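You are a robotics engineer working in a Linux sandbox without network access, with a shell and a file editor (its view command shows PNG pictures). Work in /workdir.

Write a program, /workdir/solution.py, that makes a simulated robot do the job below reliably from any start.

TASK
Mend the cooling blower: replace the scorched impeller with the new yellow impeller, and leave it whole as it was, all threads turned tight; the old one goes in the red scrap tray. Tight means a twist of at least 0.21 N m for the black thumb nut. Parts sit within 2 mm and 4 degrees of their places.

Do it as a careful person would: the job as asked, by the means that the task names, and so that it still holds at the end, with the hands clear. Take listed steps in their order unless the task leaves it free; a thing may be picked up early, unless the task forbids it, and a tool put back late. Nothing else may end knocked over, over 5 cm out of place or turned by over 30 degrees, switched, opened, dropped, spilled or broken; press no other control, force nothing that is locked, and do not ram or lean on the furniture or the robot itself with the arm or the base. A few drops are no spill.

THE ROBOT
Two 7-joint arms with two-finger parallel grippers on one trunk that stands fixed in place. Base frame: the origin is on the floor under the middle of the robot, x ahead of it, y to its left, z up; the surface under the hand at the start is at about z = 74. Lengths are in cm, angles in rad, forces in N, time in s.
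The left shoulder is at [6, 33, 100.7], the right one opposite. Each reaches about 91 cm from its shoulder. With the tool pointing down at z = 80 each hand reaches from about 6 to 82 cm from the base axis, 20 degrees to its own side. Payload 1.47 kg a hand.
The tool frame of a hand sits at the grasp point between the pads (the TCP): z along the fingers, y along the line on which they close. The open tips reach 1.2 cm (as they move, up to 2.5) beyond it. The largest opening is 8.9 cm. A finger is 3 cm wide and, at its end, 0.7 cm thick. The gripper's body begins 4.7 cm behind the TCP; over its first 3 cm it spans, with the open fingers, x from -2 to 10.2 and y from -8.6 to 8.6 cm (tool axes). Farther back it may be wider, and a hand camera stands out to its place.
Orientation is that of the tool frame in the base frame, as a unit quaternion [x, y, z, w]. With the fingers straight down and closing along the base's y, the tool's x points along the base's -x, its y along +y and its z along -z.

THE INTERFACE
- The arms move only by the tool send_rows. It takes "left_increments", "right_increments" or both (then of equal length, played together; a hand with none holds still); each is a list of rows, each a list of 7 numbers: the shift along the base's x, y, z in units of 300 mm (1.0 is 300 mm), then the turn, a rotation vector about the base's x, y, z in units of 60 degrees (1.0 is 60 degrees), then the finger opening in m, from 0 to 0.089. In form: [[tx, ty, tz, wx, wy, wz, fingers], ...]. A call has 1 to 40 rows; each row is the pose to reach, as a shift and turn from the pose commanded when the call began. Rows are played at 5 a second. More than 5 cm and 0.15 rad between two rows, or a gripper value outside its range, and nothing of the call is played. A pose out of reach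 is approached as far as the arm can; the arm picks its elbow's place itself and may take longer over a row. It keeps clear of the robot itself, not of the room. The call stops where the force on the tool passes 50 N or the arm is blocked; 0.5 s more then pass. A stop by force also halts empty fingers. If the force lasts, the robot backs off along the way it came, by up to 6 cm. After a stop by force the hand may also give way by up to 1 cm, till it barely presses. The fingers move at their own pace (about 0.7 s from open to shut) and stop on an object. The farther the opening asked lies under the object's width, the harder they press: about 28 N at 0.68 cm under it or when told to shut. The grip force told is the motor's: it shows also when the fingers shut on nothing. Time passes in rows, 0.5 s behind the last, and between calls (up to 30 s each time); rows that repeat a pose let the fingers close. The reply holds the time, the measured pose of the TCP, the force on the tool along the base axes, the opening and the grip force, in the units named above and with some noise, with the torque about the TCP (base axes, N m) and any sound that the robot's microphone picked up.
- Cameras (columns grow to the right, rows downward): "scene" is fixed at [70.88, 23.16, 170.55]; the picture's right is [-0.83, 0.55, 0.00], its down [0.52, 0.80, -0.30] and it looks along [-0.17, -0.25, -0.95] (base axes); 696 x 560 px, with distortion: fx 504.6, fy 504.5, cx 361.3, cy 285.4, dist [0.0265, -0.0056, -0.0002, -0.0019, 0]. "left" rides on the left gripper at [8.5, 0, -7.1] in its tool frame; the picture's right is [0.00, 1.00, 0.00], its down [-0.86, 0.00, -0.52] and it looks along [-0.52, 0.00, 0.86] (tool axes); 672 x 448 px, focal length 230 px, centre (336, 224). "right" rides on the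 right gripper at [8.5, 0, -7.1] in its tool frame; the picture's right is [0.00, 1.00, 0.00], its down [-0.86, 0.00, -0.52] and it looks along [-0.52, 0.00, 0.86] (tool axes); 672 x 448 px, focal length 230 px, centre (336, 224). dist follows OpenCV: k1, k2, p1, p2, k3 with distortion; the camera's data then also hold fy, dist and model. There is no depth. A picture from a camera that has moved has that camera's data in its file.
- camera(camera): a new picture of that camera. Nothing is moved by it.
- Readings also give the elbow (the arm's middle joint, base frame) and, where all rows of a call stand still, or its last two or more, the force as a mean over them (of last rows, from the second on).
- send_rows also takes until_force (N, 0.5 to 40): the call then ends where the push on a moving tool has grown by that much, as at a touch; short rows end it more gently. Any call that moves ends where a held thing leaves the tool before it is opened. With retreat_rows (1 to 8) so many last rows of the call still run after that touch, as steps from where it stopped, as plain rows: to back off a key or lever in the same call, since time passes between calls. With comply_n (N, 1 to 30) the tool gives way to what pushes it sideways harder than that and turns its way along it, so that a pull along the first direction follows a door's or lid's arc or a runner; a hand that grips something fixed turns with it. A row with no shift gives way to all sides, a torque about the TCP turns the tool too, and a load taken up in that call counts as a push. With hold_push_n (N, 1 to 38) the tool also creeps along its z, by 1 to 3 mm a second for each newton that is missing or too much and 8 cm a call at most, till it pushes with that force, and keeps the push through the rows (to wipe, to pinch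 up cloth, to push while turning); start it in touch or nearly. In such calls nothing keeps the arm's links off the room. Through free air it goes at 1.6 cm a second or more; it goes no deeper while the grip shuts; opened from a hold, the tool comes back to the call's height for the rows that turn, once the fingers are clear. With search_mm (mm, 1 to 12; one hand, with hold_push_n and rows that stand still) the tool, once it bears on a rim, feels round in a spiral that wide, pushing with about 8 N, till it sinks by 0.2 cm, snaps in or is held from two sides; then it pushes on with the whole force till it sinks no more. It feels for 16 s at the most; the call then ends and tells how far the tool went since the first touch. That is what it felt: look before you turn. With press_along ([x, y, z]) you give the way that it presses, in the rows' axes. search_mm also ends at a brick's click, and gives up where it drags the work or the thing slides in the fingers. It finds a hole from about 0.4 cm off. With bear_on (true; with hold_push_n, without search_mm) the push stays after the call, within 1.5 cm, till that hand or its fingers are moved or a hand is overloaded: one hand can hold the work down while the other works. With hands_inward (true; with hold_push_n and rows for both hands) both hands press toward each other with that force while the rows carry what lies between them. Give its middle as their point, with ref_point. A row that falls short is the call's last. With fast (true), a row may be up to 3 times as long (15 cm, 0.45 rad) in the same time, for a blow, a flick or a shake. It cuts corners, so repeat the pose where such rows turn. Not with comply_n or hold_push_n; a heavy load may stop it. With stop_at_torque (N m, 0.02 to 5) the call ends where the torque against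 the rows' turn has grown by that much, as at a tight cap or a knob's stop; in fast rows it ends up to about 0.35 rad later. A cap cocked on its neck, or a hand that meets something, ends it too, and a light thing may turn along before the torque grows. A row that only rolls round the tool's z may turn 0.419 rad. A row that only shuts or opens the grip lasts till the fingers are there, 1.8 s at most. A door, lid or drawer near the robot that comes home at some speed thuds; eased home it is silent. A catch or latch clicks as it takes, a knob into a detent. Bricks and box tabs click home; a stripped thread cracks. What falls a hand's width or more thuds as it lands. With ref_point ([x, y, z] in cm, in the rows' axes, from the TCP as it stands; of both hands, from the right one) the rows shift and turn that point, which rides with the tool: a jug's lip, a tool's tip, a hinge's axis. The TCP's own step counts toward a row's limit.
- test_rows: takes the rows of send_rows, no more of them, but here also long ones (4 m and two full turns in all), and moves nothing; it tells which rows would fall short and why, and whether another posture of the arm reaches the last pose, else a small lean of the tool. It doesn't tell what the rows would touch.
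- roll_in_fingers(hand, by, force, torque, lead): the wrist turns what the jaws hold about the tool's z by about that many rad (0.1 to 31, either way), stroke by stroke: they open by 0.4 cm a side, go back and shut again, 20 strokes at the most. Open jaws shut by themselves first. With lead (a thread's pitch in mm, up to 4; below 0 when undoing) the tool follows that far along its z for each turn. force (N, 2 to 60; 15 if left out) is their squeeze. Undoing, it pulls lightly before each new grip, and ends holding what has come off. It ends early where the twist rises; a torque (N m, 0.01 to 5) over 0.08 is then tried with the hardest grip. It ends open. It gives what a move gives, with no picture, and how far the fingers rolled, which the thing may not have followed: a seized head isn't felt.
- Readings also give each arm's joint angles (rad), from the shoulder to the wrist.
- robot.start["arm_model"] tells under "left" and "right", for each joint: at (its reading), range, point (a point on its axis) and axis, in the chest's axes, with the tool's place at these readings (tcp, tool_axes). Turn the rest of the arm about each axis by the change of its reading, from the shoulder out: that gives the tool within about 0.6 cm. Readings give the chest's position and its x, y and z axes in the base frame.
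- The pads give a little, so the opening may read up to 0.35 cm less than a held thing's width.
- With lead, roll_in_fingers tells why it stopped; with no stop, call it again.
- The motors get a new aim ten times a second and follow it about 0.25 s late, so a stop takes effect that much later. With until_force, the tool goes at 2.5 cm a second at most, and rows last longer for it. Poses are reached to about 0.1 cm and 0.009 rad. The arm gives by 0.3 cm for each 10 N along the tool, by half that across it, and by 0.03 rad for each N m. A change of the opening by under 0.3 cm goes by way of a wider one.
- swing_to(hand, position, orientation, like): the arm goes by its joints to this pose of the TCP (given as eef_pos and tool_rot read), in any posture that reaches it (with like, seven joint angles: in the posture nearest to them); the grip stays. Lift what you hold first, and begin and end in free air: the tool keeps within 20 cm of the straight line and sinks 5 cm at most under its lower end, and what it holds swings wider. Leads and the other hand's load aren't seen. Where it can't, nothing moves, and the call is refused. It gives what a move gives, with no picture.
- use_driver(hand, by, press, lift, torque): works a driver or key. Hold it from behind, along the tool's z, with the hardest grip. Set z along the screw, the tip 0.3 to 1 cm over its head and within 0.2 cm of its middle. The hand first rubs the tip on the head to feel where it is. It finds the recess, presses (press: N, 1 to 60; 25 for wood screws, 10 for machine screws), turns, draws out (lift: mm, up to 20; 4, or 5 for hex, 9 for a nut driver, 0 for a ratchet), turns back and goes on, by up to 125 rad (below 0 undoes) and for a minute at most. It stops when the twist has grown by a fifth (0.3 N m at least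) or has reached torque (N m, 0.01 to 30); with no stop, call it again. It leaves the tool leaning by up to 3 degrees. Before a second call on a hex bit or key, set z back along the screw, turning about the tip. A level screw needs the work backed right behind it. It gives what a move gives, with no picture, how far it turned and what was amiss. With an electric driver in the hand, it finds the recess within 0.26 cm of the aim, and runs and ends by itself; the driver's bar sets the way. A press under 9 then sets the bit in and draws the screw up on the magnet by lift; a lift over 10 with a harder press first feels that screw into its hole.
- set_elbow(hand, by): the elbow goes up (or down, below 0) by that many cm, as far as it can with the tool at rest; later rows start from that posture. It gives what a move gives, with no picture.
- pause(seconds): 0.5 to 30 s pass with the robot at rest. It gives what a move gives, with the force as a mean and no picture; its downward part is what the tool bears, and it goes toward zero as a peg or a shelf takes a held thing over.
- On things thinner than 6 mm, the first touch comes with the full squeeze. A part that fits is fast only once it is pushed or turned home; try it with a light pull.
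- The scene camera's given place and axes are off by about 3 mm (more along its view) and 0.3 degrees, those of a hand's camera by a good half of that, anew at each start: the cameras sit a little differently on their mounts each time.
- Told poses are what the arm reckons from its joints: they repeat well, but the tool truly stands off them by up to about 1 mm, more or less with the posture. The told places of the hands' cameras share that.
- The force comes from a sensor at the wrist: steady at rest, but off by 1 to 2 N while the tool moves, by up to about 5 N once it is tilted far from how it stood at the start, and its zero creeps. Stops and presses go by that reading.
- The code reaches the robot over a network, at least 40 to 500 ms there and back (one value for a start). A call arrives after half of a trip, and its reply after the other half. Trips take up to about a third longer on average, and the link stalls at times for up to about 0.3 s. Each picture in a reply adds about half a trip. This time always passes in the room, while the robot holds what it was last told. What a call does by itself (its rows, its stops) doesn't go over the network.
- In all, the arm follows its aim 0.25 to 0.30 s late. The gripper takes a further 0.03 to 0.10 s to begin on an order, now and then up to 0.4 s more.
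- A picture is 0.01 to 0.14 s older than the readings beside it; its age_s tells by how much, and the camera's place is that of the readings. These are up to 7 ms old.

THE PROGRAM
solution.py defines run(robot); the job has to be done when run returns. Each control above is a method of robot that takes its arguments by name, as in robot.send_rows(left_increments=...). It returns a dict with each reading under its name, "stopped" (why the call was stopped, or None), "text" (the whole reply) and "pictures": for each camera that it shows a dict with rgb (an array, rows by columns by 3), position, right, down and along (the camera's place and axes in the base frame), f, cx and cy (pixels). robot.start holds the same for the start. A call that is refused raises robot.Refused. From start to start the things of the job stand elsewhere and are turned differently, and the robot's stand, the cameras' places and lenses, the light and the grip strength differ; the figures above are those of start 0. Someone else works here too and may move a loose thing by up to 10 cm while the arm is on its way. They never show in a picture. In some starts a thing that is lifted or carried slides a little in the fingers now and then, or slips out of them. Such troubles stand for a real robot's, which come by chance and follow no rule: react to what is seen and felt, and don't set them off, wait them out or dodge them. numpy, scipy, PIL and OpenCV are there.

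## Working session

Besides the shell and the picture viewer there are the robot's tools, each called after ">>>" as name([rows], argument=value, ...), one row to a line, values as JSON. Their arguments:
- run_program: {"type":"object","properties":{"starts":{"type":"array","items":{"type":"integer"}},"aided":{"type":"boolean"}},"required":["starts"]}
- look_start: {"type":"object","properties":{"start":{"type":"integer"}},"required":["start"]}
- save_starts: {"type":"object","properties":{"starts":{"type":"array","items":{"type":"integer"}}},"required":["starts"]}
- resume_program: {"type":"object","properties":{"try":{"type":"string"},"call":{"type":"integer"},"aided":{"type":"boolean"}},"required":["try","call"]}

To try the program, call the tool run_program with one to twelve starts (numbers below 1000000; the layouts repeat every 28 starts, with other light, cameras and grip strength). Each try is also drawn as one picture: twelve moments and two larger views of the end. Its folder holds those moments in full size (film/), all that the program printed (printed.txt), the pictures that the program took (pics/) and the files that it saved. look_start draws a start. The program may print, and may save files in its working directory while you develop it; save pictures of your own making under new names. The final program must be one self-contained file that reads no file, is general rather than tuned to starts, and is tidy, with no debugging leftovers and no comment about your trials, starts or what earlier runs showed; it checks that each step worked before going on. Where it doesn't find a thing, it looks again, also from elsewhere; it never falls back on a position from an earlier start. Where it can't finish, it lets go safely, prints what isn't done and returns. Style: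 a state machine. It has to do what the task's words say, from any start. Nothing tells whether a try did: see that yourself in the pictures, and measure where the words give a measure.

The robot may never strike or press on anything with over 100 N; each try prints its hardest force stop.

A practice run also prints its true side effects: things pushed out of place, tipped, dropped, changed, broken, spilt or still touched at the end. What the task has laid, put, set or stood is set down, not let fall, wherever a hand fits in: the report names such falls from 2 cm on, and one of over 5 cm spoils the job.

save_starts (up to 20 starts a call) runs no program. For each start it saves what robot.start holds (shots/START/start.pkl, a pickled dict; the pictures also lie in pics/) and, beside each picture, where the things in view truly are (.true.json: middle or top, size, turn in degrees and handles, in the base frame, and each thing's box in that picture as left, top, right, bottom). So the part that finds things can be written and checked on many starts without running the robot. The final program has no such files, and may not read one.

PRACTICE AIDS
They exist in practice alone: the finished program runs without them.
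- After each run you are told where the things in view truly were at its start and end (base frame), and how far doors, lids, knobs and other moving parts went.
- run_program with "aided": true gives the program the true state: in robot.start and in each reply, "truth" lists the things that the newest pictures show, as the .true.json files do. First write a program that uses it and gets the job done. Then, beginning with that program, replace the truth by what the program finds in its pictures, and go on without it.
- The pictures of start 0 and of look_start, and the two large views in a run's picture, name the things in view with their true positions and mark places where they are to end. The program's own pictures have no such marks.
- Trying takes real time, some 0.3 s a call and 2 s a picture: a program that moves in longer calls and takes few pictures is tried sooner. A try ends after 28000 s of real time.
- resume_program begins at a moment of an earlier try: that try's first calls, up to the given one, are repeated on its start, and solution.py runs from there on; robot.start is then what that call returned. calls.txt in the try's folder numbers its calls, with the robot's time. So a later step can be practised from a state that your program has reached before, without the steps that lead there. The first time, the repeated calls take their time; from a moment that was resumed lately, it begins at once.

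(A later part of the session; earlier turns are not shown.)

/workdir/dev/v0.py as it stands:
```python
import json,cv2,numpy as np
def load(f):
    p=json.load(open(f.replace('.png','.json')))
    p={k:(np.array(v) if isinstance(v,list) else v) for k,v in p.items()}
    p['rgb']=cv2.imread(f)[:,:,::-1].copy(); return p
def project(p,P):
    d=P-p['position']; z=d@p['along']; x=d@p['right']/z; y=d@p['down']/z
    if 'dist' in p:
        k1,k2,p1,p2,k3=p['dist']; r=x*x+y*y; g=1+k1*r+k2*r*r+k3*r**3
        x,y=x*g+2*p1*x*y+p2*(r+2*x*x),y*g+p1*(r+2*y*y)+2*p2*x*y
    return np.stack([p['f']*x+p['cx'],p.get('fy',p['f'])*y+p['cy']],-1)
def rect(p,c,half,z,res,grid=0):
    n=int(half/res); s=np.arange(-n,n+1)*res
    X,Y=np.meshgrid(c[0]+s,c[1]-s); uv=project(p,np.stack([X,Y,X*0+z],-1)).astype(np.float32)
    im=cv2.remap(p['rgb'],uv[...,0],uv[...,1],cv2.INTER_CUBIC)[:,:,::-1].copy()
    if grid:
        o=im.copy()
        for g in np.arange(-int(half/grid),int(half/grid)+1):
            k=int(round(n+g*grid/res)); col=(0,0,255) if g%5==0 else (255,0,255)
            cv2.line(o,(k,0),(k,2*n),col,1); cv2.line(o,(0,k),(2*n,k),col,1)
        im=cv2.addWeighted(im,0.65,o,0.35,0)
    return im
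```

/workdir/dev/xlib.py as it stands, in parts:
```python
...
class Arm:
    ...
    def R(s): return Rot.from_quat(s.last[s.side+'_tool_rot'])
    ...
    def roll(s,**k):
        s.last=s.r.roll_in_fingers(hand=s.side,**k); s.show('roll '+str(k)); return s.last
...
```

View /tmp/a.png

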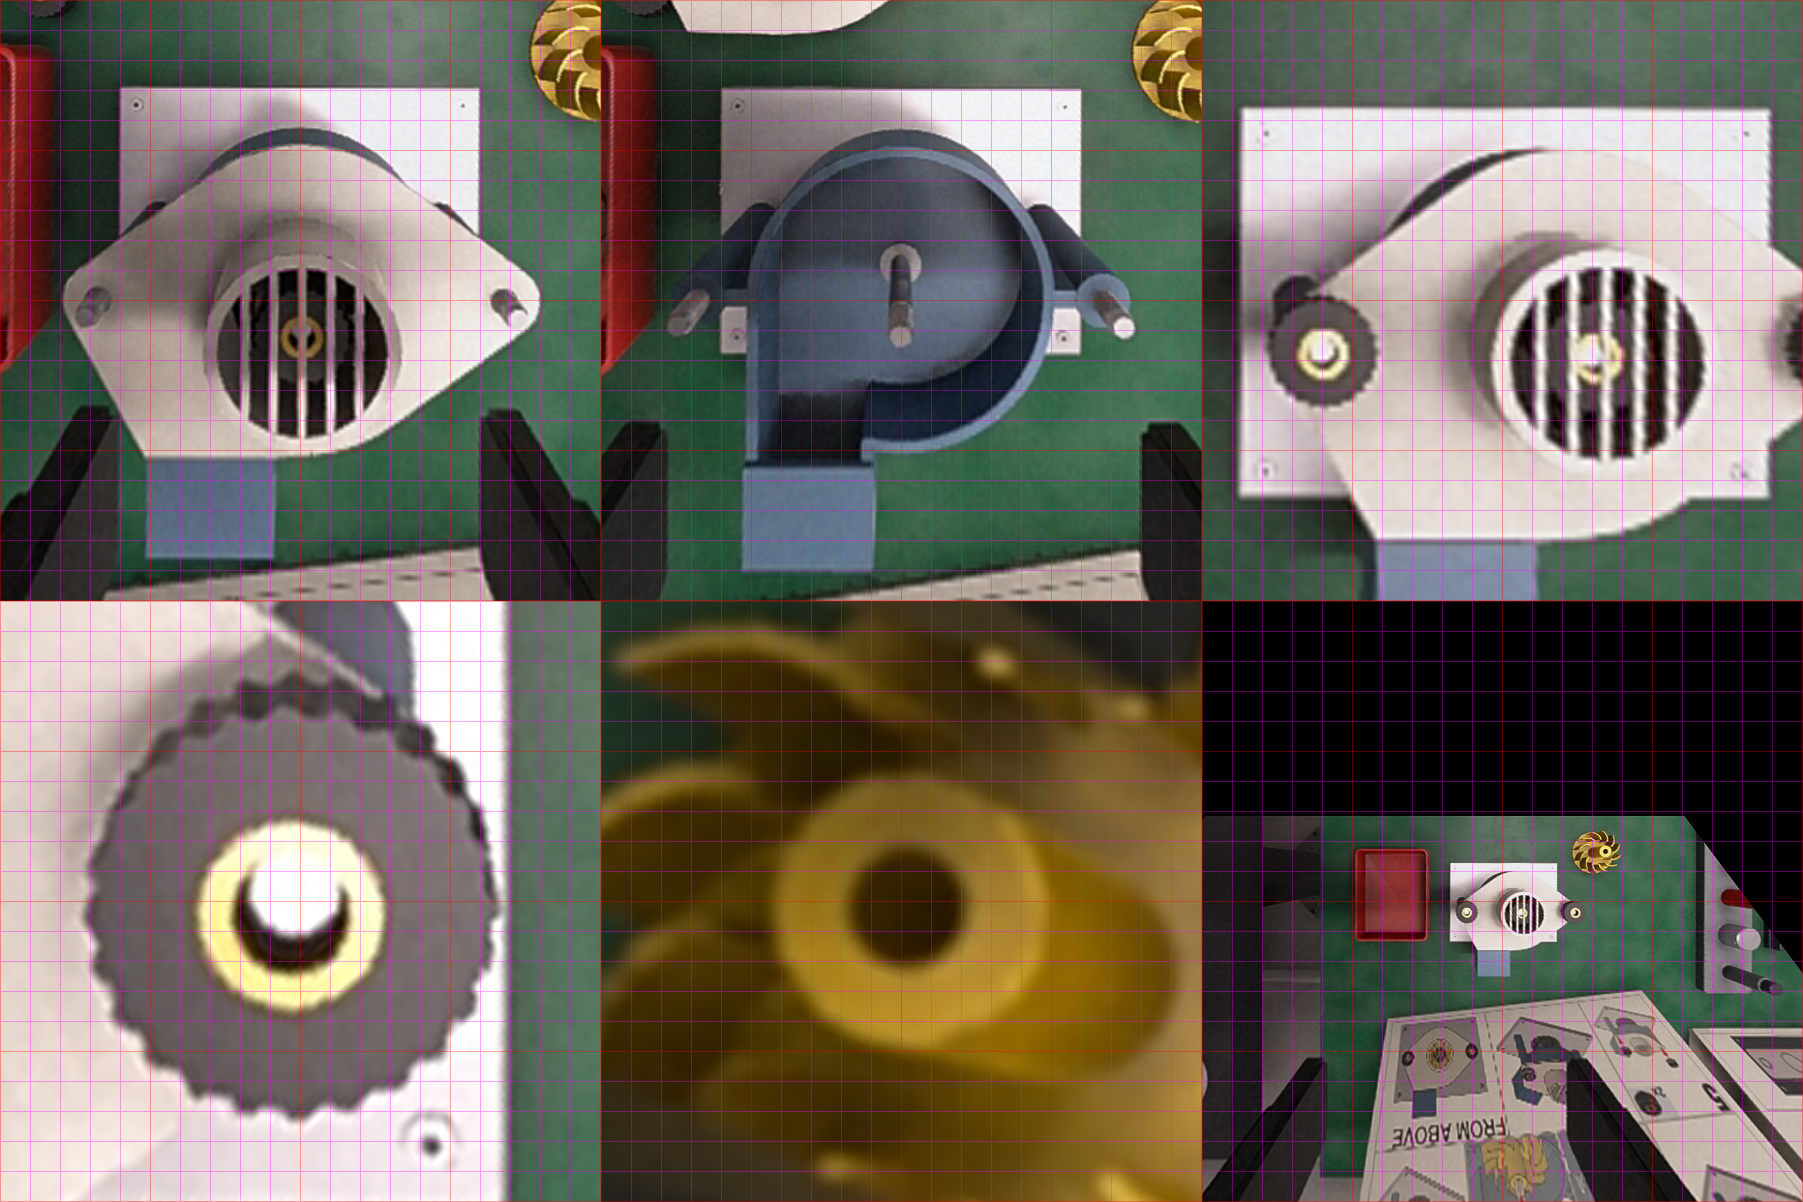

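```bash
cd /workdir
cat > /tmp/t.py <<'E'
import sys,pickle; sys.path.insert(0,'dev')
from v0 import *
ims=[]
for s in (6,8,23,3,16,12):
    st=pickle.load(open(f'shots/{s}/start.pkl','rb')); p=st['pictures']['scene']; T=np.array(st['left_eef_pos']); R=np.diag([-1,1,-1.])
    im=cv2.resize(p['rgb'][:,:,::-1],None,fx=2,fy=2,interpolation=cv2.INTER_CUBIC); im=(255*(im/255.)**0.6).astype(np.uint8)
    def box(x,y,z,col):
        C=np.array([[a,b,c] for a in x for b in y for c in z]); uv=(project(p,C@R.T+T)*2+0.5).astype(int)
        for i in range(8):
            for j in (1,2,4):
                if i&j==0: cv2.line(im,tuple(uv[i]),tuple(uv[i+j]),col,1)
    box((-6.5,-3),(-2.1,2.1),(-7.7,-12),(0,0,255)); box((-2,10.2),(-8.6,8.6),(-4.7,-7.7),(0,255,0))
    c=(project(p,T+[0,0,7])*2).astype(int); im=cv2.copyMakeBorder(im,300,300,300,300,0)
    ims.append(im[c[1]+80:c[1]+520,c[0]+50:c[0]+550])
cv2.imwrite('/tmp/a.png',np.vstack([np.hstack(ims[:3]),np.hstack(ims[3:])]))
for s in range(0,28,2):
    st=pickle.load(open(f'shots/{s}/start.pkl','rb'))
    th={t['name']:t for t in json.load(open(f'shots/{s}/pics/000_scene.true.json'))['things']}
    B=np.array(th['blower cover']['centre']); out=[]
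    for c in ('scene','right'):
        p=st['pictures'][c]; im=cv2.GaussianBlur(p['rgb'].astype(np.float32),(0,0),1.2)
        def at(P):
            u=np.clip(project(p,np.array(P)).round().astype(int),0,[im.shape[1]-1,im.shape[0]-1]); return im[u[1],u[0]].round().astype(int)
        out+= [c,at([B[0]-10,B[1]+16,74]),at([B[0]+10,B[1]+20,74]),'cov',at([B[0]-3.5,B[1]-3.5,81.8]),'duct',at([B[0]-3,B[1]-7,81.8])]
    print(s,*out,'body',im[430,336].round())
E
python3 /tmp/t.py
```

```text
0 scene [ 67 100  81] [ 96 127 109] cov [241 238 235] duct [129 150 181] right [42 80 57] [40 87 60] cov [224 214 204] duct [113 130 155] body [94. 86. 83.]
2 scene [79 98 81] [101 117 101] cov [227 210 202] duct [121 131 151] right [47 91 64] [ 43 100  67] cov [250 229 216] duct [113 132 157] body [114. 104. 102.]
4 scene [56 88 66] [ 80 103  84] cov [224 207 196] duct [107 122 142] right [45 82 61] [32 81 55] cov [198 192 184] duct [100 119 141] body [82. 79. 79.]
6 scene [46 87 62] [51 97 68] cov [136 123 115] duct [ 92 113 137] right [48 85 57] [40 87 57] cov [226 202 185] duct [114 123 139] body [99. 86. 79.]
8 scene [ 60 107  79] [ 72 124  93] cov [210 203 200] duct [132 157 194] right [ 57 105  73] [ 62 119  83] cov [254 255 249] duct [149 166 196] body [137. 119. 113.]
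10 scene [ 71 100  89] [ 79 109 100] cov [203 205 211] duct [106 126 159] right [52 96 71] [44 97 69] cov [239 223 217] duct [116 134 164] body [108.  98.  99.]
12 scene [ 71 100  83] [ 95 124 107] cov [239 227 222] duct [119 138 167] right [135  31  27] [43 96 70] cov [23 22 20] duct [104 129 162] body [105. 101. 102.]
14 scene [63 91 79] [ 78 104  95] cov [211 207 208] duct [108 127 155] right [36 78 61] [32 81 61] cov [189 194 198] duct [ 88 114 147] body [85. 86. 88.]
16 scene [66 98 76] [100 126 104] cov [243 227 218] duct [119 136 160] right [43 82 57] [41 89 59] cov [221 202 187] duct [109 122 140] body [91. 82. 79.]
18 scene [45 69 57] [55 77 66] cov [168 160 158] duct [ 77  93 117] right [34 71 54] [33 75 56] cov [188 182 182] duct [ 86 105 134] body [84. 81. 82.]
20 scene [63 97 79] [ 82 111  96] cov [218 207 205] duct [104 123 152] right [43 83 62] [36 85 62] cov [208 196 195] duct [103 119 149] body [93. 86. 86.]
22 scene [71 92 81] [ 84 106  96] cov [217 201 201] duct [111 122 151] right [34 66 50] [15 12 12] cov [189 176 175] duct [ 89 103 129] body [76. 70. 71.]
24 scene [232 230 229] [ 79 108  93] cov [216 210 204] duct [111 130 153] right [ 56 107  79] [ 48 110  78] cov [254 247 239] duct [125 154 188] body [124. 119. 118.]
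26 scene [ 80 102  83] [ 81 107  86] cov [233 221 211] duct [128 141 162] right [ 62 107  77] [49 46 41] cov [251 245 237] duct [142 162 188] body [112. 102.  98.]
```

View /tmp/a.png

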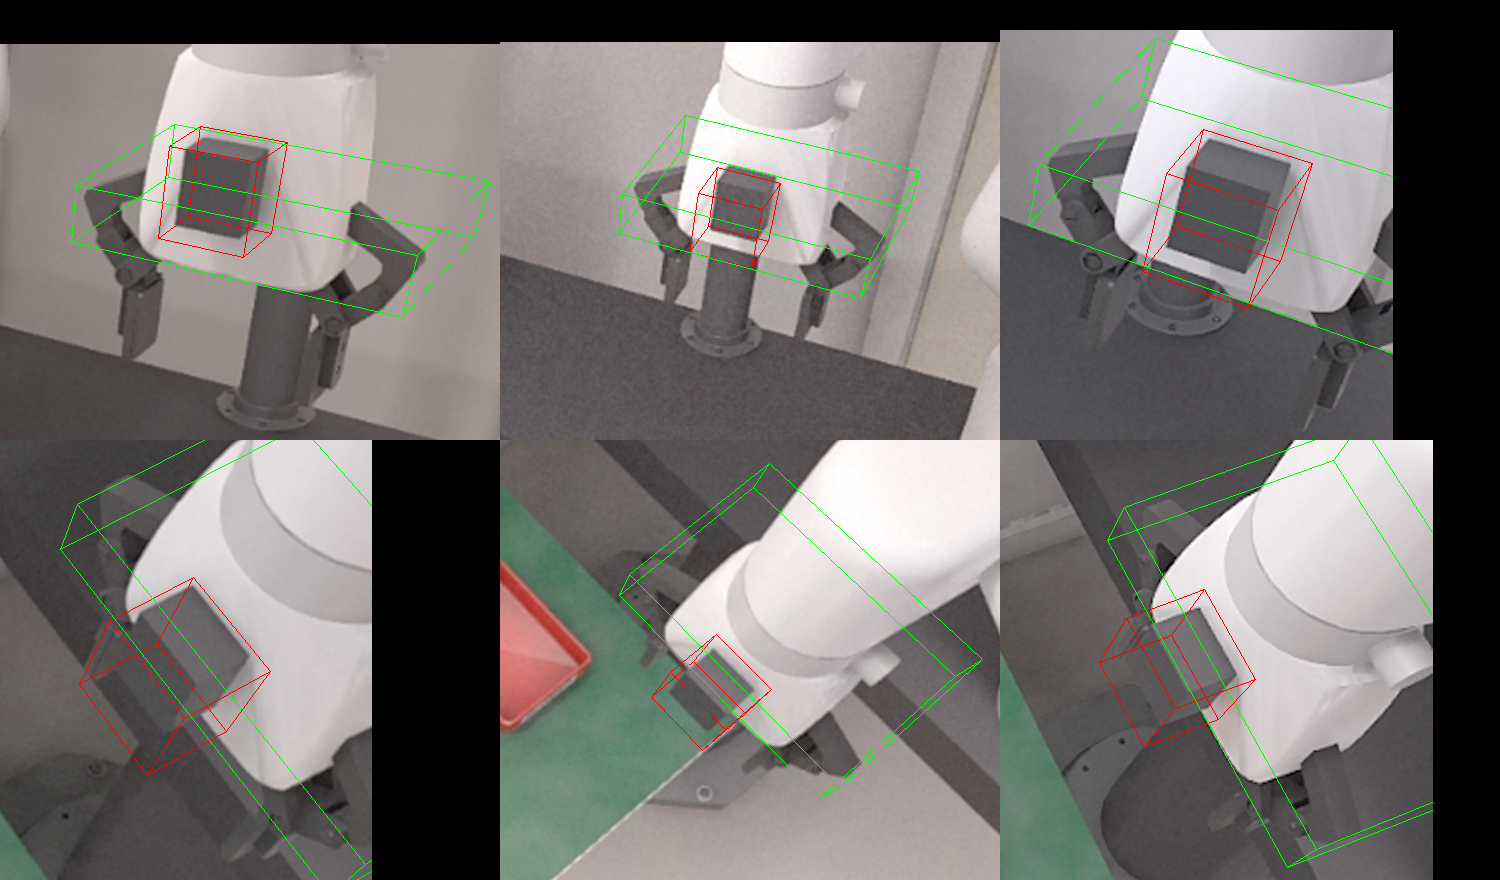

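```bash
cd /workdir; cat > dev/p1_head.py <<'E'
"""Replace the scorched impeller of a cooling blower with the new yellow one.

Lengths are in cm and headings in degrees, in the robot's base frame.
"""
from dataclasses import dataclass, replace
from enum import Enum, auto
from typing import Callable

import cv2
import numpy as np
from scipy import ndimage
from scipy.optimize import least_squares
from scipy.spatial.transform import Rotation

UP = np.array([0.0, 0.0, 1.0])
BENCH_ABOUT = 74.0

# The blower: heights over the bench, places in its own axes (x along its studs).
STUD_OFFSET = 6.8
IMPELLER_SEAT = 5.0
COVER_SEAT = 7.4
COVER_NUT_SEAT = 7.8
SHAFT_NUT_SEAT = 8.2
BLOWER_TOP = 10.4
PLATE_HALF = (8.8, 6.5)
DUCT_MIDDLE, DUCT_HALF = (-3.0, -6.9), (2.2, 1.8)
COVER_THICKNESS = 0.4
TRAY_SIZE, TRAY_RIM, TRAY_FLOOR = (11.0, 14.0), 3.6, 0.4

# The threads: heights over a nut's seat.
PITCH = 0.125
THREAD_TOP = 0.85
STUD_TOP = 1.2


def unit(heading):
    """The level unit vector(s) of a heading."""
    angle = np.radians(heading)
    return np.stack([np.cos(angle), np.sin(angle), np.zeros_like(angle)], -1)


def heading_of(vector):
    return float(np.degrees(np.arctan2(vector[1], vector[0])))


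def wrap(angle):
    return (angle + 180.0) % 360.0 - 180.0


def turned(points, heading):
    """Points (x, y) or (x, y, z) turned about the vertical, as (x, y, z)."""
    points = np.asarray(points, float)
    level = points[..., :1] * unit(heading) + points[..., 1:2] * unit(heading + 90.0)
    return level + points[..., 2:] * UP if points.shape[-1] == 3 else level


def at_height(point, z):
    return np.array([point[0], point[1], z], float)


def apart(a, b):
    """The level distance between points."""
    return np.linalg.norm(np.asarray(a)[..., :2] - np.asarray(b)[..., :2], axis=-1)

E
cat > dev/p2_vision.py <<'E'

# ------------------------------------------------------------------ pictures

class Grid:
    """A square of cells on a level plane; rows run along y, columns along x."""

    def __init__(self, middle, half, step):
        self.middle, self.step, self.n = np.array(middle, float), step, int(round(half / step))
        x, y = np.meshgrid(*[np.arange(-self.n, self.n + 1) * step] * 2)
        self.points = self.middle + np.stack([x, y, np.zeros_like(x)], -1)

    def cells(self, points):
        """Column and row of each point."""
        cells = np.round((np.asarray(points)[..., :2] - self.middle[:2]) / self.step) + self.n
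        return np.clip(cells, 0, 2 * self.n).astype(np.int32)

    def read(self, values, points):
        cells = self.cells(points)
        return values[cells[..., 1], cells[..., 0]]

    def inside(self, outline):
        mask = np.zeros(self.points.shape[:2], np.uint8)
        return cv2.fillConvexPoly(mask, cv2.convexHull(self.cells(outline)), 1).astype(bool)


class View:
    """A picture and its camera; mount is a correction (shift, turn) in the camera's axes."""

    def __init__(self, picture, mount=(0.0,) * 6):
        axes = np.array([picture["right"], picture["down"], picture["along"]], float)
        self.picture = picture
        self.position = np.asarray(picture["position"], float) + np.asarray(mount[:3]) @ axes
        self.axes = Rotation.from_rotvec(mount[3:]).as_matrix() @ axes

    def project(self, points):
        local = (np.asarray(points) - self.position) @ self.axes.T
        depth = np.maximum(local[..., 2], 0.1)
        x, y = local[..., 0] / depth, local[..., 1] / depth
        lens = self.picture
        if lens.get("dist") is not None:
            k1, k2, p1, p2, k3 = lens["dist"]
            x, y = np.clip(x, -1.2, 1.2), np.clip(y, -1.2, 1.2)
            r2 = x * x + y * y
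            gain = 1 + k1 * r2 + k2 * r2 ** 2 + k3 * r2 ** 3
            x, y = (x * gain + 2 * p1 * x * y + p2 * (r2 + 2 * x * x),
                    y * gain + 2 * p2 * x * y + p1 * (r2 + 2 * y * y))
        return np.stack([lens["f"] * x + lens["cx"], lens.get("fy", lens["f"]) * y + lens["cy"]], -1)

    def colours(self, points):
        """The colours seen at an array (rows by columns) of points; black outside the picture."""
        pixels = self.project(points).astype(np.float32)
        image = np.asarray(self.picture["rgb"], np.float32)
        return np.maximum(cv2.remap(image, pixels[..., 0], pixels[..., 1], cv2.INTER_CUBIC), 0)

    def slide(self, point, z):
        """The point at height z on the line of sight through a point."""
        ray = point - self.position
        return self.position + ray * (z - self.position[2]) / ray[2]

    def pixel_size(self, point):
        return float(np.linalg.norm(point - self.position)) / self.picture["f"]


def is_green(rgb):
    r, g, b = np.moveaxis(rgb, -1, 0)
    return (2 * g - r - b > 0.045 * (r + g + b + 30)) & (g > r) & (g > 0.98 * b)


def is_yellow(rgb):
    r, g, b = np.moveaxis(rgb, -1, 0)
    return (g - b > 0.25 * (g + 25)) & (r > 0.95 * g) & (g > 0.62 * r)


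def is_red(rgb):
    r, g, b = np.moveaxis(rgb, -1, 0)
    return (r - np.maximum(g, b) > 0.22 * (r + 25)) & (g - b < 0.4 * (r - g))


def is_blue(rgb):
    r, g, b = np.moveaxis(rgb, -1, 0)
    return (b - r > 0.045 * (b + r)) & (b > 1.04 * g)


def brightness(rgb):
    return rgb.mean(-1)


def whiteness(rgb):
    return rgb.min(-1)


def brassiness(rgb):
    return np.maximum(rgb @ np.array([0.6, 0.4, -0.5], np.float32), 0)


@dataclass(frozen=True)
class Mark:
    """A round edge on top of a part, with radii where it is light and where it is dark."""
    radius: float
    light: float
    dark: float
    shade: Callable
    contrast: float
    hidden: int = 1     # of twelve directions, so many may lack the contrast


BRASS_RING = Mark(0.63, 0.5, 0.98, brassiness, 0.22)
NEW_BORE = Mark(0.39, 0.62, 0.2, brassiness, 0.08, hidden=3)
OLD_BORE = Mark(0.39, 0.62, 0.2, brightness, 0.05, hidden=3)
INLET = Mark(2.46, 2.62, 2.3, whiteness, 0.08, hidden=5)


def spot_marks(view, mark, near, within):
    """Likely middles of a mark on the plane through near, as (contrast, point), best first."""
    step = 0.04 if within < 4 else 0.1
    grid = Grid(near, within + max(mark.light, mark.dark), step)
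    shade = np.log(cv2.GaussianBlur(mark.shade(view.colours(grid.points)), (0, 0), 0.05 / step) + 12)

    def around(offset):
        return np.roll(shade, tuple(-np.round(offset[1::-1] / step).astype(int)), (0, 1))

    steps = np.sort([around(mark.light * way) - around(mark.dark * way)
                     for way in unit(np.arange(15.0, 360.0, 30.0))], 0)
    score = steps[mark.hidden:mark.hidden + 3].mean(0)
    peaks = (score == ndimage.maximum_filter(score, int(1.5 / step))) & (steps[mark.hidden] > mark.contrast)
    peaks &= apart(grid.points, near) <= within
    return sorted(zip(score[peaks].tolist(), grid.points[peaks]), key=lambda peak: -peak[0])[:40]


def find_edges(view, shade, points, ways, span):
    """How far from each point along its way the picture darkens most, and how sharply."""
    offsets = np.linspace(-span, span, 61)
    step = offsets[1] - offsets[0]
    profile = shade(view.colours(points[:, None] + offsets[:, None] * ways[:, None]))
    blur = 0.6 * view.pixel_size(points[0]) / step
    fall = -ndimage.gaussian_filter1d(profile, blur, axis=1, order=1, mode="nearest")
    sharpest = fall.max(1)
    close = np.abs(np.arange(len(offsets)) - fall.argmax(1)[:, None]) <= 2.5 * blur
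    weight = np.maximum(fall - 0.6 * sharpest[:, None], 0) * close + 1e-9
    return weight @ offsets / weight.sum(1), np.maximum(sharpest, 0)


def robust_fit(terms, values, strength, tolerance):
    """A linear fit that ignores strays; also gives the share of values that agree with it."""
    trust = np.minimum(strength / (np.percentile(strength, 70) + 1e-9), 1.0)
    weight = trust
    for scale in np.geomspace(5 * tolerance, tolerance, 8):
        answer = np.linalg.lstsq(terms * weight[:, None], values * weight, rcond=None)[0]
        miss = values - terms @ answer
        weight = trust / (1 + (miss / scale) ** 2)
    return answer, float(np.mean((np.abs(miss) < 1.5 * tolerance) & (trust > 0.15)))


def fit_mark(view, mark, point):
    """The exact middle of a mark that lies about at a point, or None."""
    ways = unit(np.arange(0.0, 360.0, 5.0))
    sign = np.sign(mark.dark - mark.light)
    pixel = view.pixel_size(point)
    for _ in range(3):
        found, strength = find_edges(view, mark.shade, point + mark.radius * ways, sign * ways, 0.13 + pixel)
        (dx, dy, wider), share = robust_fit(ways + UP, sign * found, strength, 0.4 * pixel)
        point = point + [dx, dy, 0.0]
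    return point if share > 0.5 and abs(wider) < 0.05 + 0.5 * pixel else None


def find_mark(view, mark, near, within):
    for _, point in spot_marks(view, mark, near, within)[:3]:
        point = fit_mark(view, mark, point)
        if point is not None:
            return point
    return None


def cross_sights(sightings):
    """The point nearest to the lines of sight of (view, point) pairs, and its widest miss."""
    across, origins = [], []
    for view, point in sightings:
        ray = (point - view.position) / np.linalg.norm(point - view.position)
        across.append(np.eye(3) - np.outer(ray, ray))
        origins.append(across[-1] @ view.position)
    point = np.linalg.lstsq(np.vstack(across), np.hstack(origins), rcond=None)[0]
    return point, max(np.linalg.norm(a @ point - o) for a, o in zip(across, origins))


def cover_outline():
    """Evenly spaced points round the cover, anticlockwise, in the blower's axes."""
    circle = unit(np.arange(0.0, 360.0, 5.0))[:, :2]
    corners = np.vstack([5.2 * circle, 1.2 * circle + [STUD_OFFSET, 0], 1.2 * circle - [STUD_OFFSET, 0],
                         [[-5.1, -5.2]]])
    hull = cv2.convexHull(corners.astype(np.float32))[:, 0]
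    hull = np.vstack([hull, hull[:1]])
    run = np.r_[0, np.cumsum(np.linalg.norm(np.diff(hull, axis=0), axis=1))]
    marks = np.linspace(0, run[-1], 140, endpoint=False)
    return np.stack([np.interp(marks, run, hull[:, 0]), np.interp(marks, run, hull[:, 1])], -1)


COVER_OUTLINE = cover_outline()


def blobs(grid, mask, least, most):
    """The points of each patch of a mask whose area lies between two bounds, largest first."""
    mask = ndimage.binary_fill_holes(ndimage.binary_closing(mask, iterations=2))
    labels, _ = ndimage.label(ndimage.binary_opening(mask, iterations=2))
    areas = np.bincount(labels.ravel()) * grid.step ** 2
    return [grid.points[labels == k] for k in np.argsort(-areas) if k and least < areas[k] < most]


def find_blower(view, near, within):
    """The middle between the two cover nuts of the closed blower and its heading, or None."""
    rings = spot_marks(view, BRASS_RING, near, within)
    on_cover = [[-4.2, 0], [4.2, 0], [0, 4.3], [0, -4.3], [-3.5, -3.8], [3, 2.6], [-3, 2.6], [3, -2.6]]
    on_duct = np.array(DUCT_MIDDLE) + [[0, 0], [1, 1], [1, -1], [-1, 1], [-1, -1]]
    best, found = 0.0, None
    for contrast_a, a in rings:
        for contrast_b, b in rings:
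            if abs(apart(a, b) - 2 * STUD_OFFSET) > 0.9 or contrast_a + contrast_b <= best:
                continue
            middle, heading = (a + b) / 2, heading_of(b - a)
            cover = view.colours(middle + turned([on_cover], heading))
            duct = view.colours(middle + turned([on_duct], heading))
            nuts = view.colours(np.array([a, b])[:, None] + unit(np.arange(0.0, 360.0, 45.0)))
            if is_blue(duct).mean() > 0.5 and np.percentile(whiteness(cover), 30) > 1.3 * np.median(brightness(nuts)):
                best, found = contrast_a + contrast_b, (middle, heading)
    return found


def find_tray(view, near, within):
    """The corners of the tray's rim, or None."""
    grid = Grid(near, within + 10, 0.2)
    for points in blobs(grid, is_red(view.colours(grid.points)), 70, 280):
        box = cv2.minAreaRect(points[:, :2].astype(np.float32))
        spare = np.sort(box[1]) - TRAY_SIZE
        if spare.min() > -1.0 and spare.max() < 3.0:
            return np.c_[cv2.boxPoints(box), np.full(4, near[2])]
    return None


def find_yellow(view, near, within):
    """The middles of round yellow patches of an impeller's size."""
    grid = Grid(near, within + 5, 0.2)
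    found = []
    for points in blobs(grid, is_yellow(view.colours(grid.points)), 12, 65):
        middle, radius = cv2.minEnclosingCircle(points[:, :2].astype(np.float32))
        if 2.8 < radius < 5.2:
            found.append(at_height(middle, near[2]))
    return found


def find_cover(view, near, within):
    """The middle and heading of a cover whose plate lies at near's height, or None."""
    grid, stencil = Grid(near, within + 10, 0.25), Grid((0, 0, 0), 9.5, 0.25)
    rgb = view.colours(grid.points)
    mat = is_green(rgb)
    if not mat.any():
        return None
    pale = (whiteness(rgb) > 1.2 * np.median(brightness(rgb)[mat])) & ~mat & ~is_red(rgb) & ~is_yellow(rgb)
    best, found = 0.6, None
    for heading in np.arange(-180.0, 180.0, 4.0):
        shape = stencil.inside(turned(COVER_OUTLINE, heading))
        plate = shape & (apart(stencil.points, (0, 0)) > 3.6)
        border = ndimage.binary_dilation(shape, iterations=4) & ~shape
        pattern = (plate / plate.sum() - border / border.sum()).astype(np.float32)
        score = cv2.filter2D(pale.astype(np.float32), -1, pattern, borderType=cv2.BORDER_CONSTANT)
        if score.max() > best:
            best, found = score.max(), (grid.points[np.unravel_index(score.argmax(), score.shape)], heading)
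    return found and fit_cover(view, *found)


def fit_cover(view, middle, heading):
    """The cover's middle and heading, refined on the edge of its plate, or None."""
    for span in (0.7, 0.4, 0.3):
        rim = turned(COVER_OUTLINE, heading)
        ways = np.cross(np.roll(rim, -1, 0) - np.roll(rim, 1, 0), UP)
        ways /= np.linalg.norm(ways, axis=1, keepdims=True)
        found, strength = find_edges(view, whiteness, middle + rim, ways, span)
        terms = np.c_[ways[:, :2], np.cross(rim, ways)[:, 2], np.sum(rim * ways, 1)]
        (dx, dy, turn, _), share = robust_fit(terms, found, strength, 0.6 * view.pixel_size(middle))
        middle, heading = middle + [dx, dy, 0.0], heading + np.degrees(turn)
    return (middle, heading) if share > 0.5 else None

E
cat > /tmp/t.py <<'E'
import sys,pickle,time,json
exec(open('dev/p1_head.py').read()+open('dev/p2_vision.py').read())
sys.path.insert(0,'dev'); from v0 import load
np.set_printoptions(precision=2,suppress=True)
for s in range(28):
    st=pickle.load(open(f'shots/{s}/start.pkl','rb'))
    th={t['name']:t for t in json.load(open(f'shots/{s}/pics/000_scene.true.json'))['things']}
    B=np.array(th['blower cover']['centre']); B[1]=round(B[1]); out=[]
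    t=time.time()
    for c in ('scene','left','right'):
        v=View(st['pictures'][c]); f=find_blower(v,np.array([60,-5,83.26]),35)
        out+=[c,f and ((f[0]-B)[:2],round(f[1],1))]
    v=View(st['pictures']['scene'])
    y=find_yellow(v,np.array([60,-5,75.5]),35); tr=find_tray(v,np.array([60,-5,77.6]),35)
    print(s,*out,[(q-th['yellow impeller']['centre'])[:2] for q in y], None if tr is None else (tr.mean(0)-th['red scrap tray']['centre'])[:2],round(time.time()-t,1))
np.set_printoptions(precision=3)
def V(f): return View(load('runs/'+f+'.png'))
for f in ('002','005','007','009','048','051'):
    v=V(f'003_start0/pics/{f}_right'); print(f,find_mark(v,BRASS_RING,np.array([54.7,-3,83.26]),1),find_mark(v,BRASS_RING,np.array([68.3,-3,83.26]),1))
for f in ('211','213','215'):
    v=V(f'005_start0/pics/{f}_left'); print(f,find_mark(v,NEW_BORE,np.array([76.4,5.2,77.2]),1.2),find_yellow(v,np.array([76.4,5.2,75.5]),10))
for f,z in (('003_start0/pics/002',84.4),('003_start0/pics/005',84.4),('003_start0/pics/007',84.4),('004_start0/pics/099',84.4),('004_start0/pics/102',84.4),('004_start0/pics/104',86.43)):
    v=V(f+'_right'); print(f,find_mark(v,INLET,np.array([61.5,-3,z]),1),find_cover(v,np.array([61.5,-3,z-2.6]),5))
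for f,p in (('192',(61.5,-3,87.2)),('199',(43.9,-3.5,77.6))):
    v=V(f'005_start0/pics/{f}_right'); print(f,find_mark(v,OLD_BORE,np.array(p),1.2))
E
python3 /tmp/t.py 2>&1 | sed 's/array//g; s/np.float64//g'
```

```text
0 scene (([-0.1, -0.7]), 0.0) left None right (([-0.15, -0.15]), -0.4) [([-0.21, -0.6 ]), ([ -7.3, -45.6]), ([-19. , -41.3])] [ 0.2 -0.4] 0.3
1 scene (([0.25, 0.15]), -0.4) left None right None [([0.1, 0.2]), ([ -5.68, -39.73]), ([-16.69, -34.3 ])] [0.9 0.5] 0.3
2 scene (([-0.9,  0.1]), 0.0) left None right None [([-1.06,  0.45])] [-0.9  0.3] 0.3
3 scene (([-0.15, -0.7 ]), 0.0) left (([-0.05,  0.15]), 0.4) right None [([-0.12, -0.46]), ([-18.1, -36. ])] [ 0.2 -0.4] 0.3
4 scene (([0.25, 0.05]), -0.4) left None right (([-0.3, -0.4]), 0.0) [([0.37, 0.3 ]), ([ -6.4, -40. ]), ([-17.61, -33.5 ])] [0.7 0.4] 0.3
5 scene (([-0.2, -0.2]), 0.0) left None right (([0. , 0.1]), 0.0) [([-0.33,  0.13])] None 0.2
6 scene None left None right None [([0.58, 0.16]), ([-30.5, -38. ])] None 0.3
7 scene (([-0.3,  0.5]), 0.0) left None right (([0.1, 0.2]), 0.0) [([-0.3 ,  0.82]), ([-34.2, -28.6]), ([-4.2, 30.9])] [-0.   0.8] 0.3
8 scene (([-0.95, -0.1 ]), 0.0) left None right None [([-0.3,  0.3]), ([-39.7, -23.8]), ([-31.7, -29.9])] [0.3 0.4] 0.3
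9 scene (([-0.7, -0.1]), 0.0) left None right (([ 0.45, -0.15]), -0.4) [([-0.6,  0.2]), ([-10.14, -32.1 ]), ([-21.1, -27.1])] [-0.3  0.1] 0.3
10 scene (([0., 0.]), 0.0) left None right None [([-0.31,  0.18]), ([-16.8, -41.1]), ([-29.2, -37.6])] [-0.1  0.2] 0.3
11 scene (([ 0.05, -0.2 ]), 0.0) left None right None [([ 0.21, -0.06]), ([21. , 13.5])] [0.4 0.1] 0.2
12 scene (([0., 0.]), 0.0) left None right None [([-0.09,  0.26]), ([-4.4 , 28.27]), ([-19.8, -37.4])] [0.34 0.25] 0.3
13 scene (([ 0.2 , -0.05]), -0.4) left None right (([ 0.3, -0.2]), 0.0) [([0.12, 0.32]), ([  9.9, -40.8]), ([ -2.7, -35.4])] [0.1 0.4] 0.3
14 scene (([0.  , 0.05]), -0.4) left (([-0.25, -0.25]), 0.4) right (([-0.05, -0.1 ]), 0.0) [([-0.3,  0.1]), ([-30.6, -41.3])] [0.2 0.2] 0.3
15 scene (([0.2, 0. ]), 0.0) left None right (([0., 0.]), 0.0) [([-0.15,  0.1 ]), ([-20.7, -44.3])] [0.22 0.39] 0.2
16 scene (([ 0.1, -0.2]), 0.0) left None right None [([0.04, 0.08]), ([-23.4, -29.9])] [0.5 0.1] 0.2
17 scene (([-0.5, -1.2]), 0.0) left None right (([-0.05,  0.1 ]), 0.0) [([-0.5, -1. ])] [-0.2 -0.9] 0.2
18 scene (([-0.25,  0.  ]), 0.0) left None right None [([-0.34,  0.27]), ([-20.8, -42. ])] [-0.   0.5] 0.2
19 scene (([-0.2 ,  0.25]), -0.4) left None right (([ 0.05, -0.2 ]), 0.0) [([-0.01,  0.58]), ([-24.1, -41.9]), ([-32.3, -36.1])] [0.9 0.5] 0.2
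20 scene (([-0.5 , -0.25]), -0.4) left None right (([ 0.05, -0.2 ]), 0.0) [([-0.24, -0.05]), ([-25.4, -43.1])] [-0.   0.1] 0.2
21 scene (([-0.25,  0.  ]), 0.0) left None right (([-0.05,  0.  ]), 0.0) [([-0.37,  0.09])] [-0.4  0.1] 0.2
22 scene (([ 0.3 , -0.15]), -0.4) left None right (([-0.2,  0.2]), 0.0) [([-0.08,  0.16]), ([-31.5, -33. ])] [0.3 0.2] 0.3
23 scene (([-0.3, -0.1]), 180.0) left None right None [([0.04, 0.19]), ([-27.6, -28.4])] [0.7 0.3] 0.2
24 scene (([ 0.3, -0.1]), 0.0) left None right (([-0.25,  0.1 ]), 0.0) [([-0.12,  0.04]), ([ -6.9, -39.2]), ([-20.2, -36.3])] [0.4 0. ] 0.3
25 scene (([ 0.3, -0.3]), 0.0) left None right None [([ 0.06, -0.07]), ([ -8.7, -42. ]), ([-22.2, -38.1])] [ 0.3 -0.2] 0.3
26 scene (([-0.55, -0.1 ]), 0.0) left None right (([-0.2 ,  0.05]), -0.4) [([-0.66,  0.19])] [-0.6  0.2] 0.3
27 scene (([ 0.05, -0.4 ]), 0.0) left None right None [([ 0.01, -0.47]), ([  9.5, -50.1]), ([ -2.15, -43.54])] [ 0.2 -0.3] 0.3
002 [54.679 -3.029 83.26 ] [68.271 -3.064 83.26 ]
005 [54.703 -2.986 83.26 ] [68.242 -3.039 83.26 ]
007 [54.687 -3.036 83.26 ] [68.238 -3.098 83.26 ]
009 [54.67  -3.042 83.26 ] [68.292 -3.1   83.26 ]
048 [54.688 -3.028 83.26 ] [68.277 -3.088 83.26 ]
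051 [54.695 -3.044 83.26 ] [68.296 -3.11  83.26 ]
211 [76.382  5.201 77.2  ] [([76.16 ,  5.247, 75.5  ])]
213 [76.473  5.118 77.2  ] [([76.5,  5. , 75.5])]
215 [76.439  5.153 77.2  ] [([76.4,  5. , 75.5])]
003_start0/pics/002 None None
003_start0/pics/005 None None
003_start0/pics/007 None None
004_start0/pics/099 None None
004_start0/pics/102 None None
004_start0/pics/104 None None
192 [61.445 -2.901 87.2  ]
199 [43.826 -3.443 77.6  ]
```

```bash
cd /workdir; cat > /tmp/t2.py <<'E'
import sys,pickle,time,json
exec(open('dev/p1_head.py').read()+open('dev/p2_vision.py').read())
sys.path.insert(0,'dev'); from v0 import load,rect
np.set_printoptions(precision=3,suppress=True,linewidth=200)
ims=[]
for f,z in (('003_start0/pics/002',84.4),('003_start0/pics/005',84.4),('003_start0/pics/007',84.4),('004_start0/pics/099',84.4),('004_start0/pics/102',84.4),('004_start0/pics/104',86.43)):
    p=load('runs/'+f+'_right.png'); v=View(p); c=np.array([61.5,-3,z])
    im=rect(p,c,3.3,z,1/75)
    ways=unit(np.arange(0,360,5.)); fo,st=find_edges(v,whiteness,c+2.46*ways,-ways,0.25)
    for w,o in zip(ways,fo):
        q=w*(2.46-o)*75; cv2.circle(im,(int(247+q[0]),int(247-q[1])),1,(0,0,255),-1)
    print(robust_fit(ways+UP,-fo,st,0.4*v.pixel_size(c)), spot_marks(v,INLET,c,1)[:1], fit_cover(v,c-2.6*UP,2.))
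    ims.append(im)
cv2.imwrite('/tmp/a.png',np.vstack([np.hstack(ims[:3]),np.hstack(ims[3:])]))
print(COVER_OUTLINE[:3])
E
python3 /tmp/t2.py
```

```text
(array([-0.042, -0.031, -0.126]), 0.8611111111111112) [] (array([61.409, -3.057, 81.8  ]), np.float64(0.0475736291811153))
(array([-0.039,  0.024, -0.124]), 0.8472222222222222) [] (array([61.424, -2.978, 81.8  ]), np.float64(0.011283441601144237))
(array([-0.014, -0.046, -0.112]), 0.8194444444444444) [(0.9437450766563416, array([61.26, -3.04, 84.4 ]))] (array([61.461, -3.056, 81.8  ]), np.float64(0.4613405315219477))
(array([ 0.006, -0.016, -0.111]), 0.8055555555555556) [(0.8874855637550354, array([61.26, -3.  , 84.4 ]))] (array([61.497, -3.01 , 81.8  ]), np.float64(-0.12171949020923954))
(array([ 0.035, -0.002, -0.116]), 0.6944444444444444) [(0.8231645226478577, array([60.5, -3. , 84.4]))] (array([61.543, -2.982, 81.8  ]), np.float64(-0.2587848766445885))
(array([ 0.116, -0.086, -0.107]), 0.625) [] (array([61.636, -3.049, 83.83 ]), np.float64(-0.4418692234944054))
[[8.    0.   ]
 [7.964 0.288]
 [7.86  0.56 ]]
```

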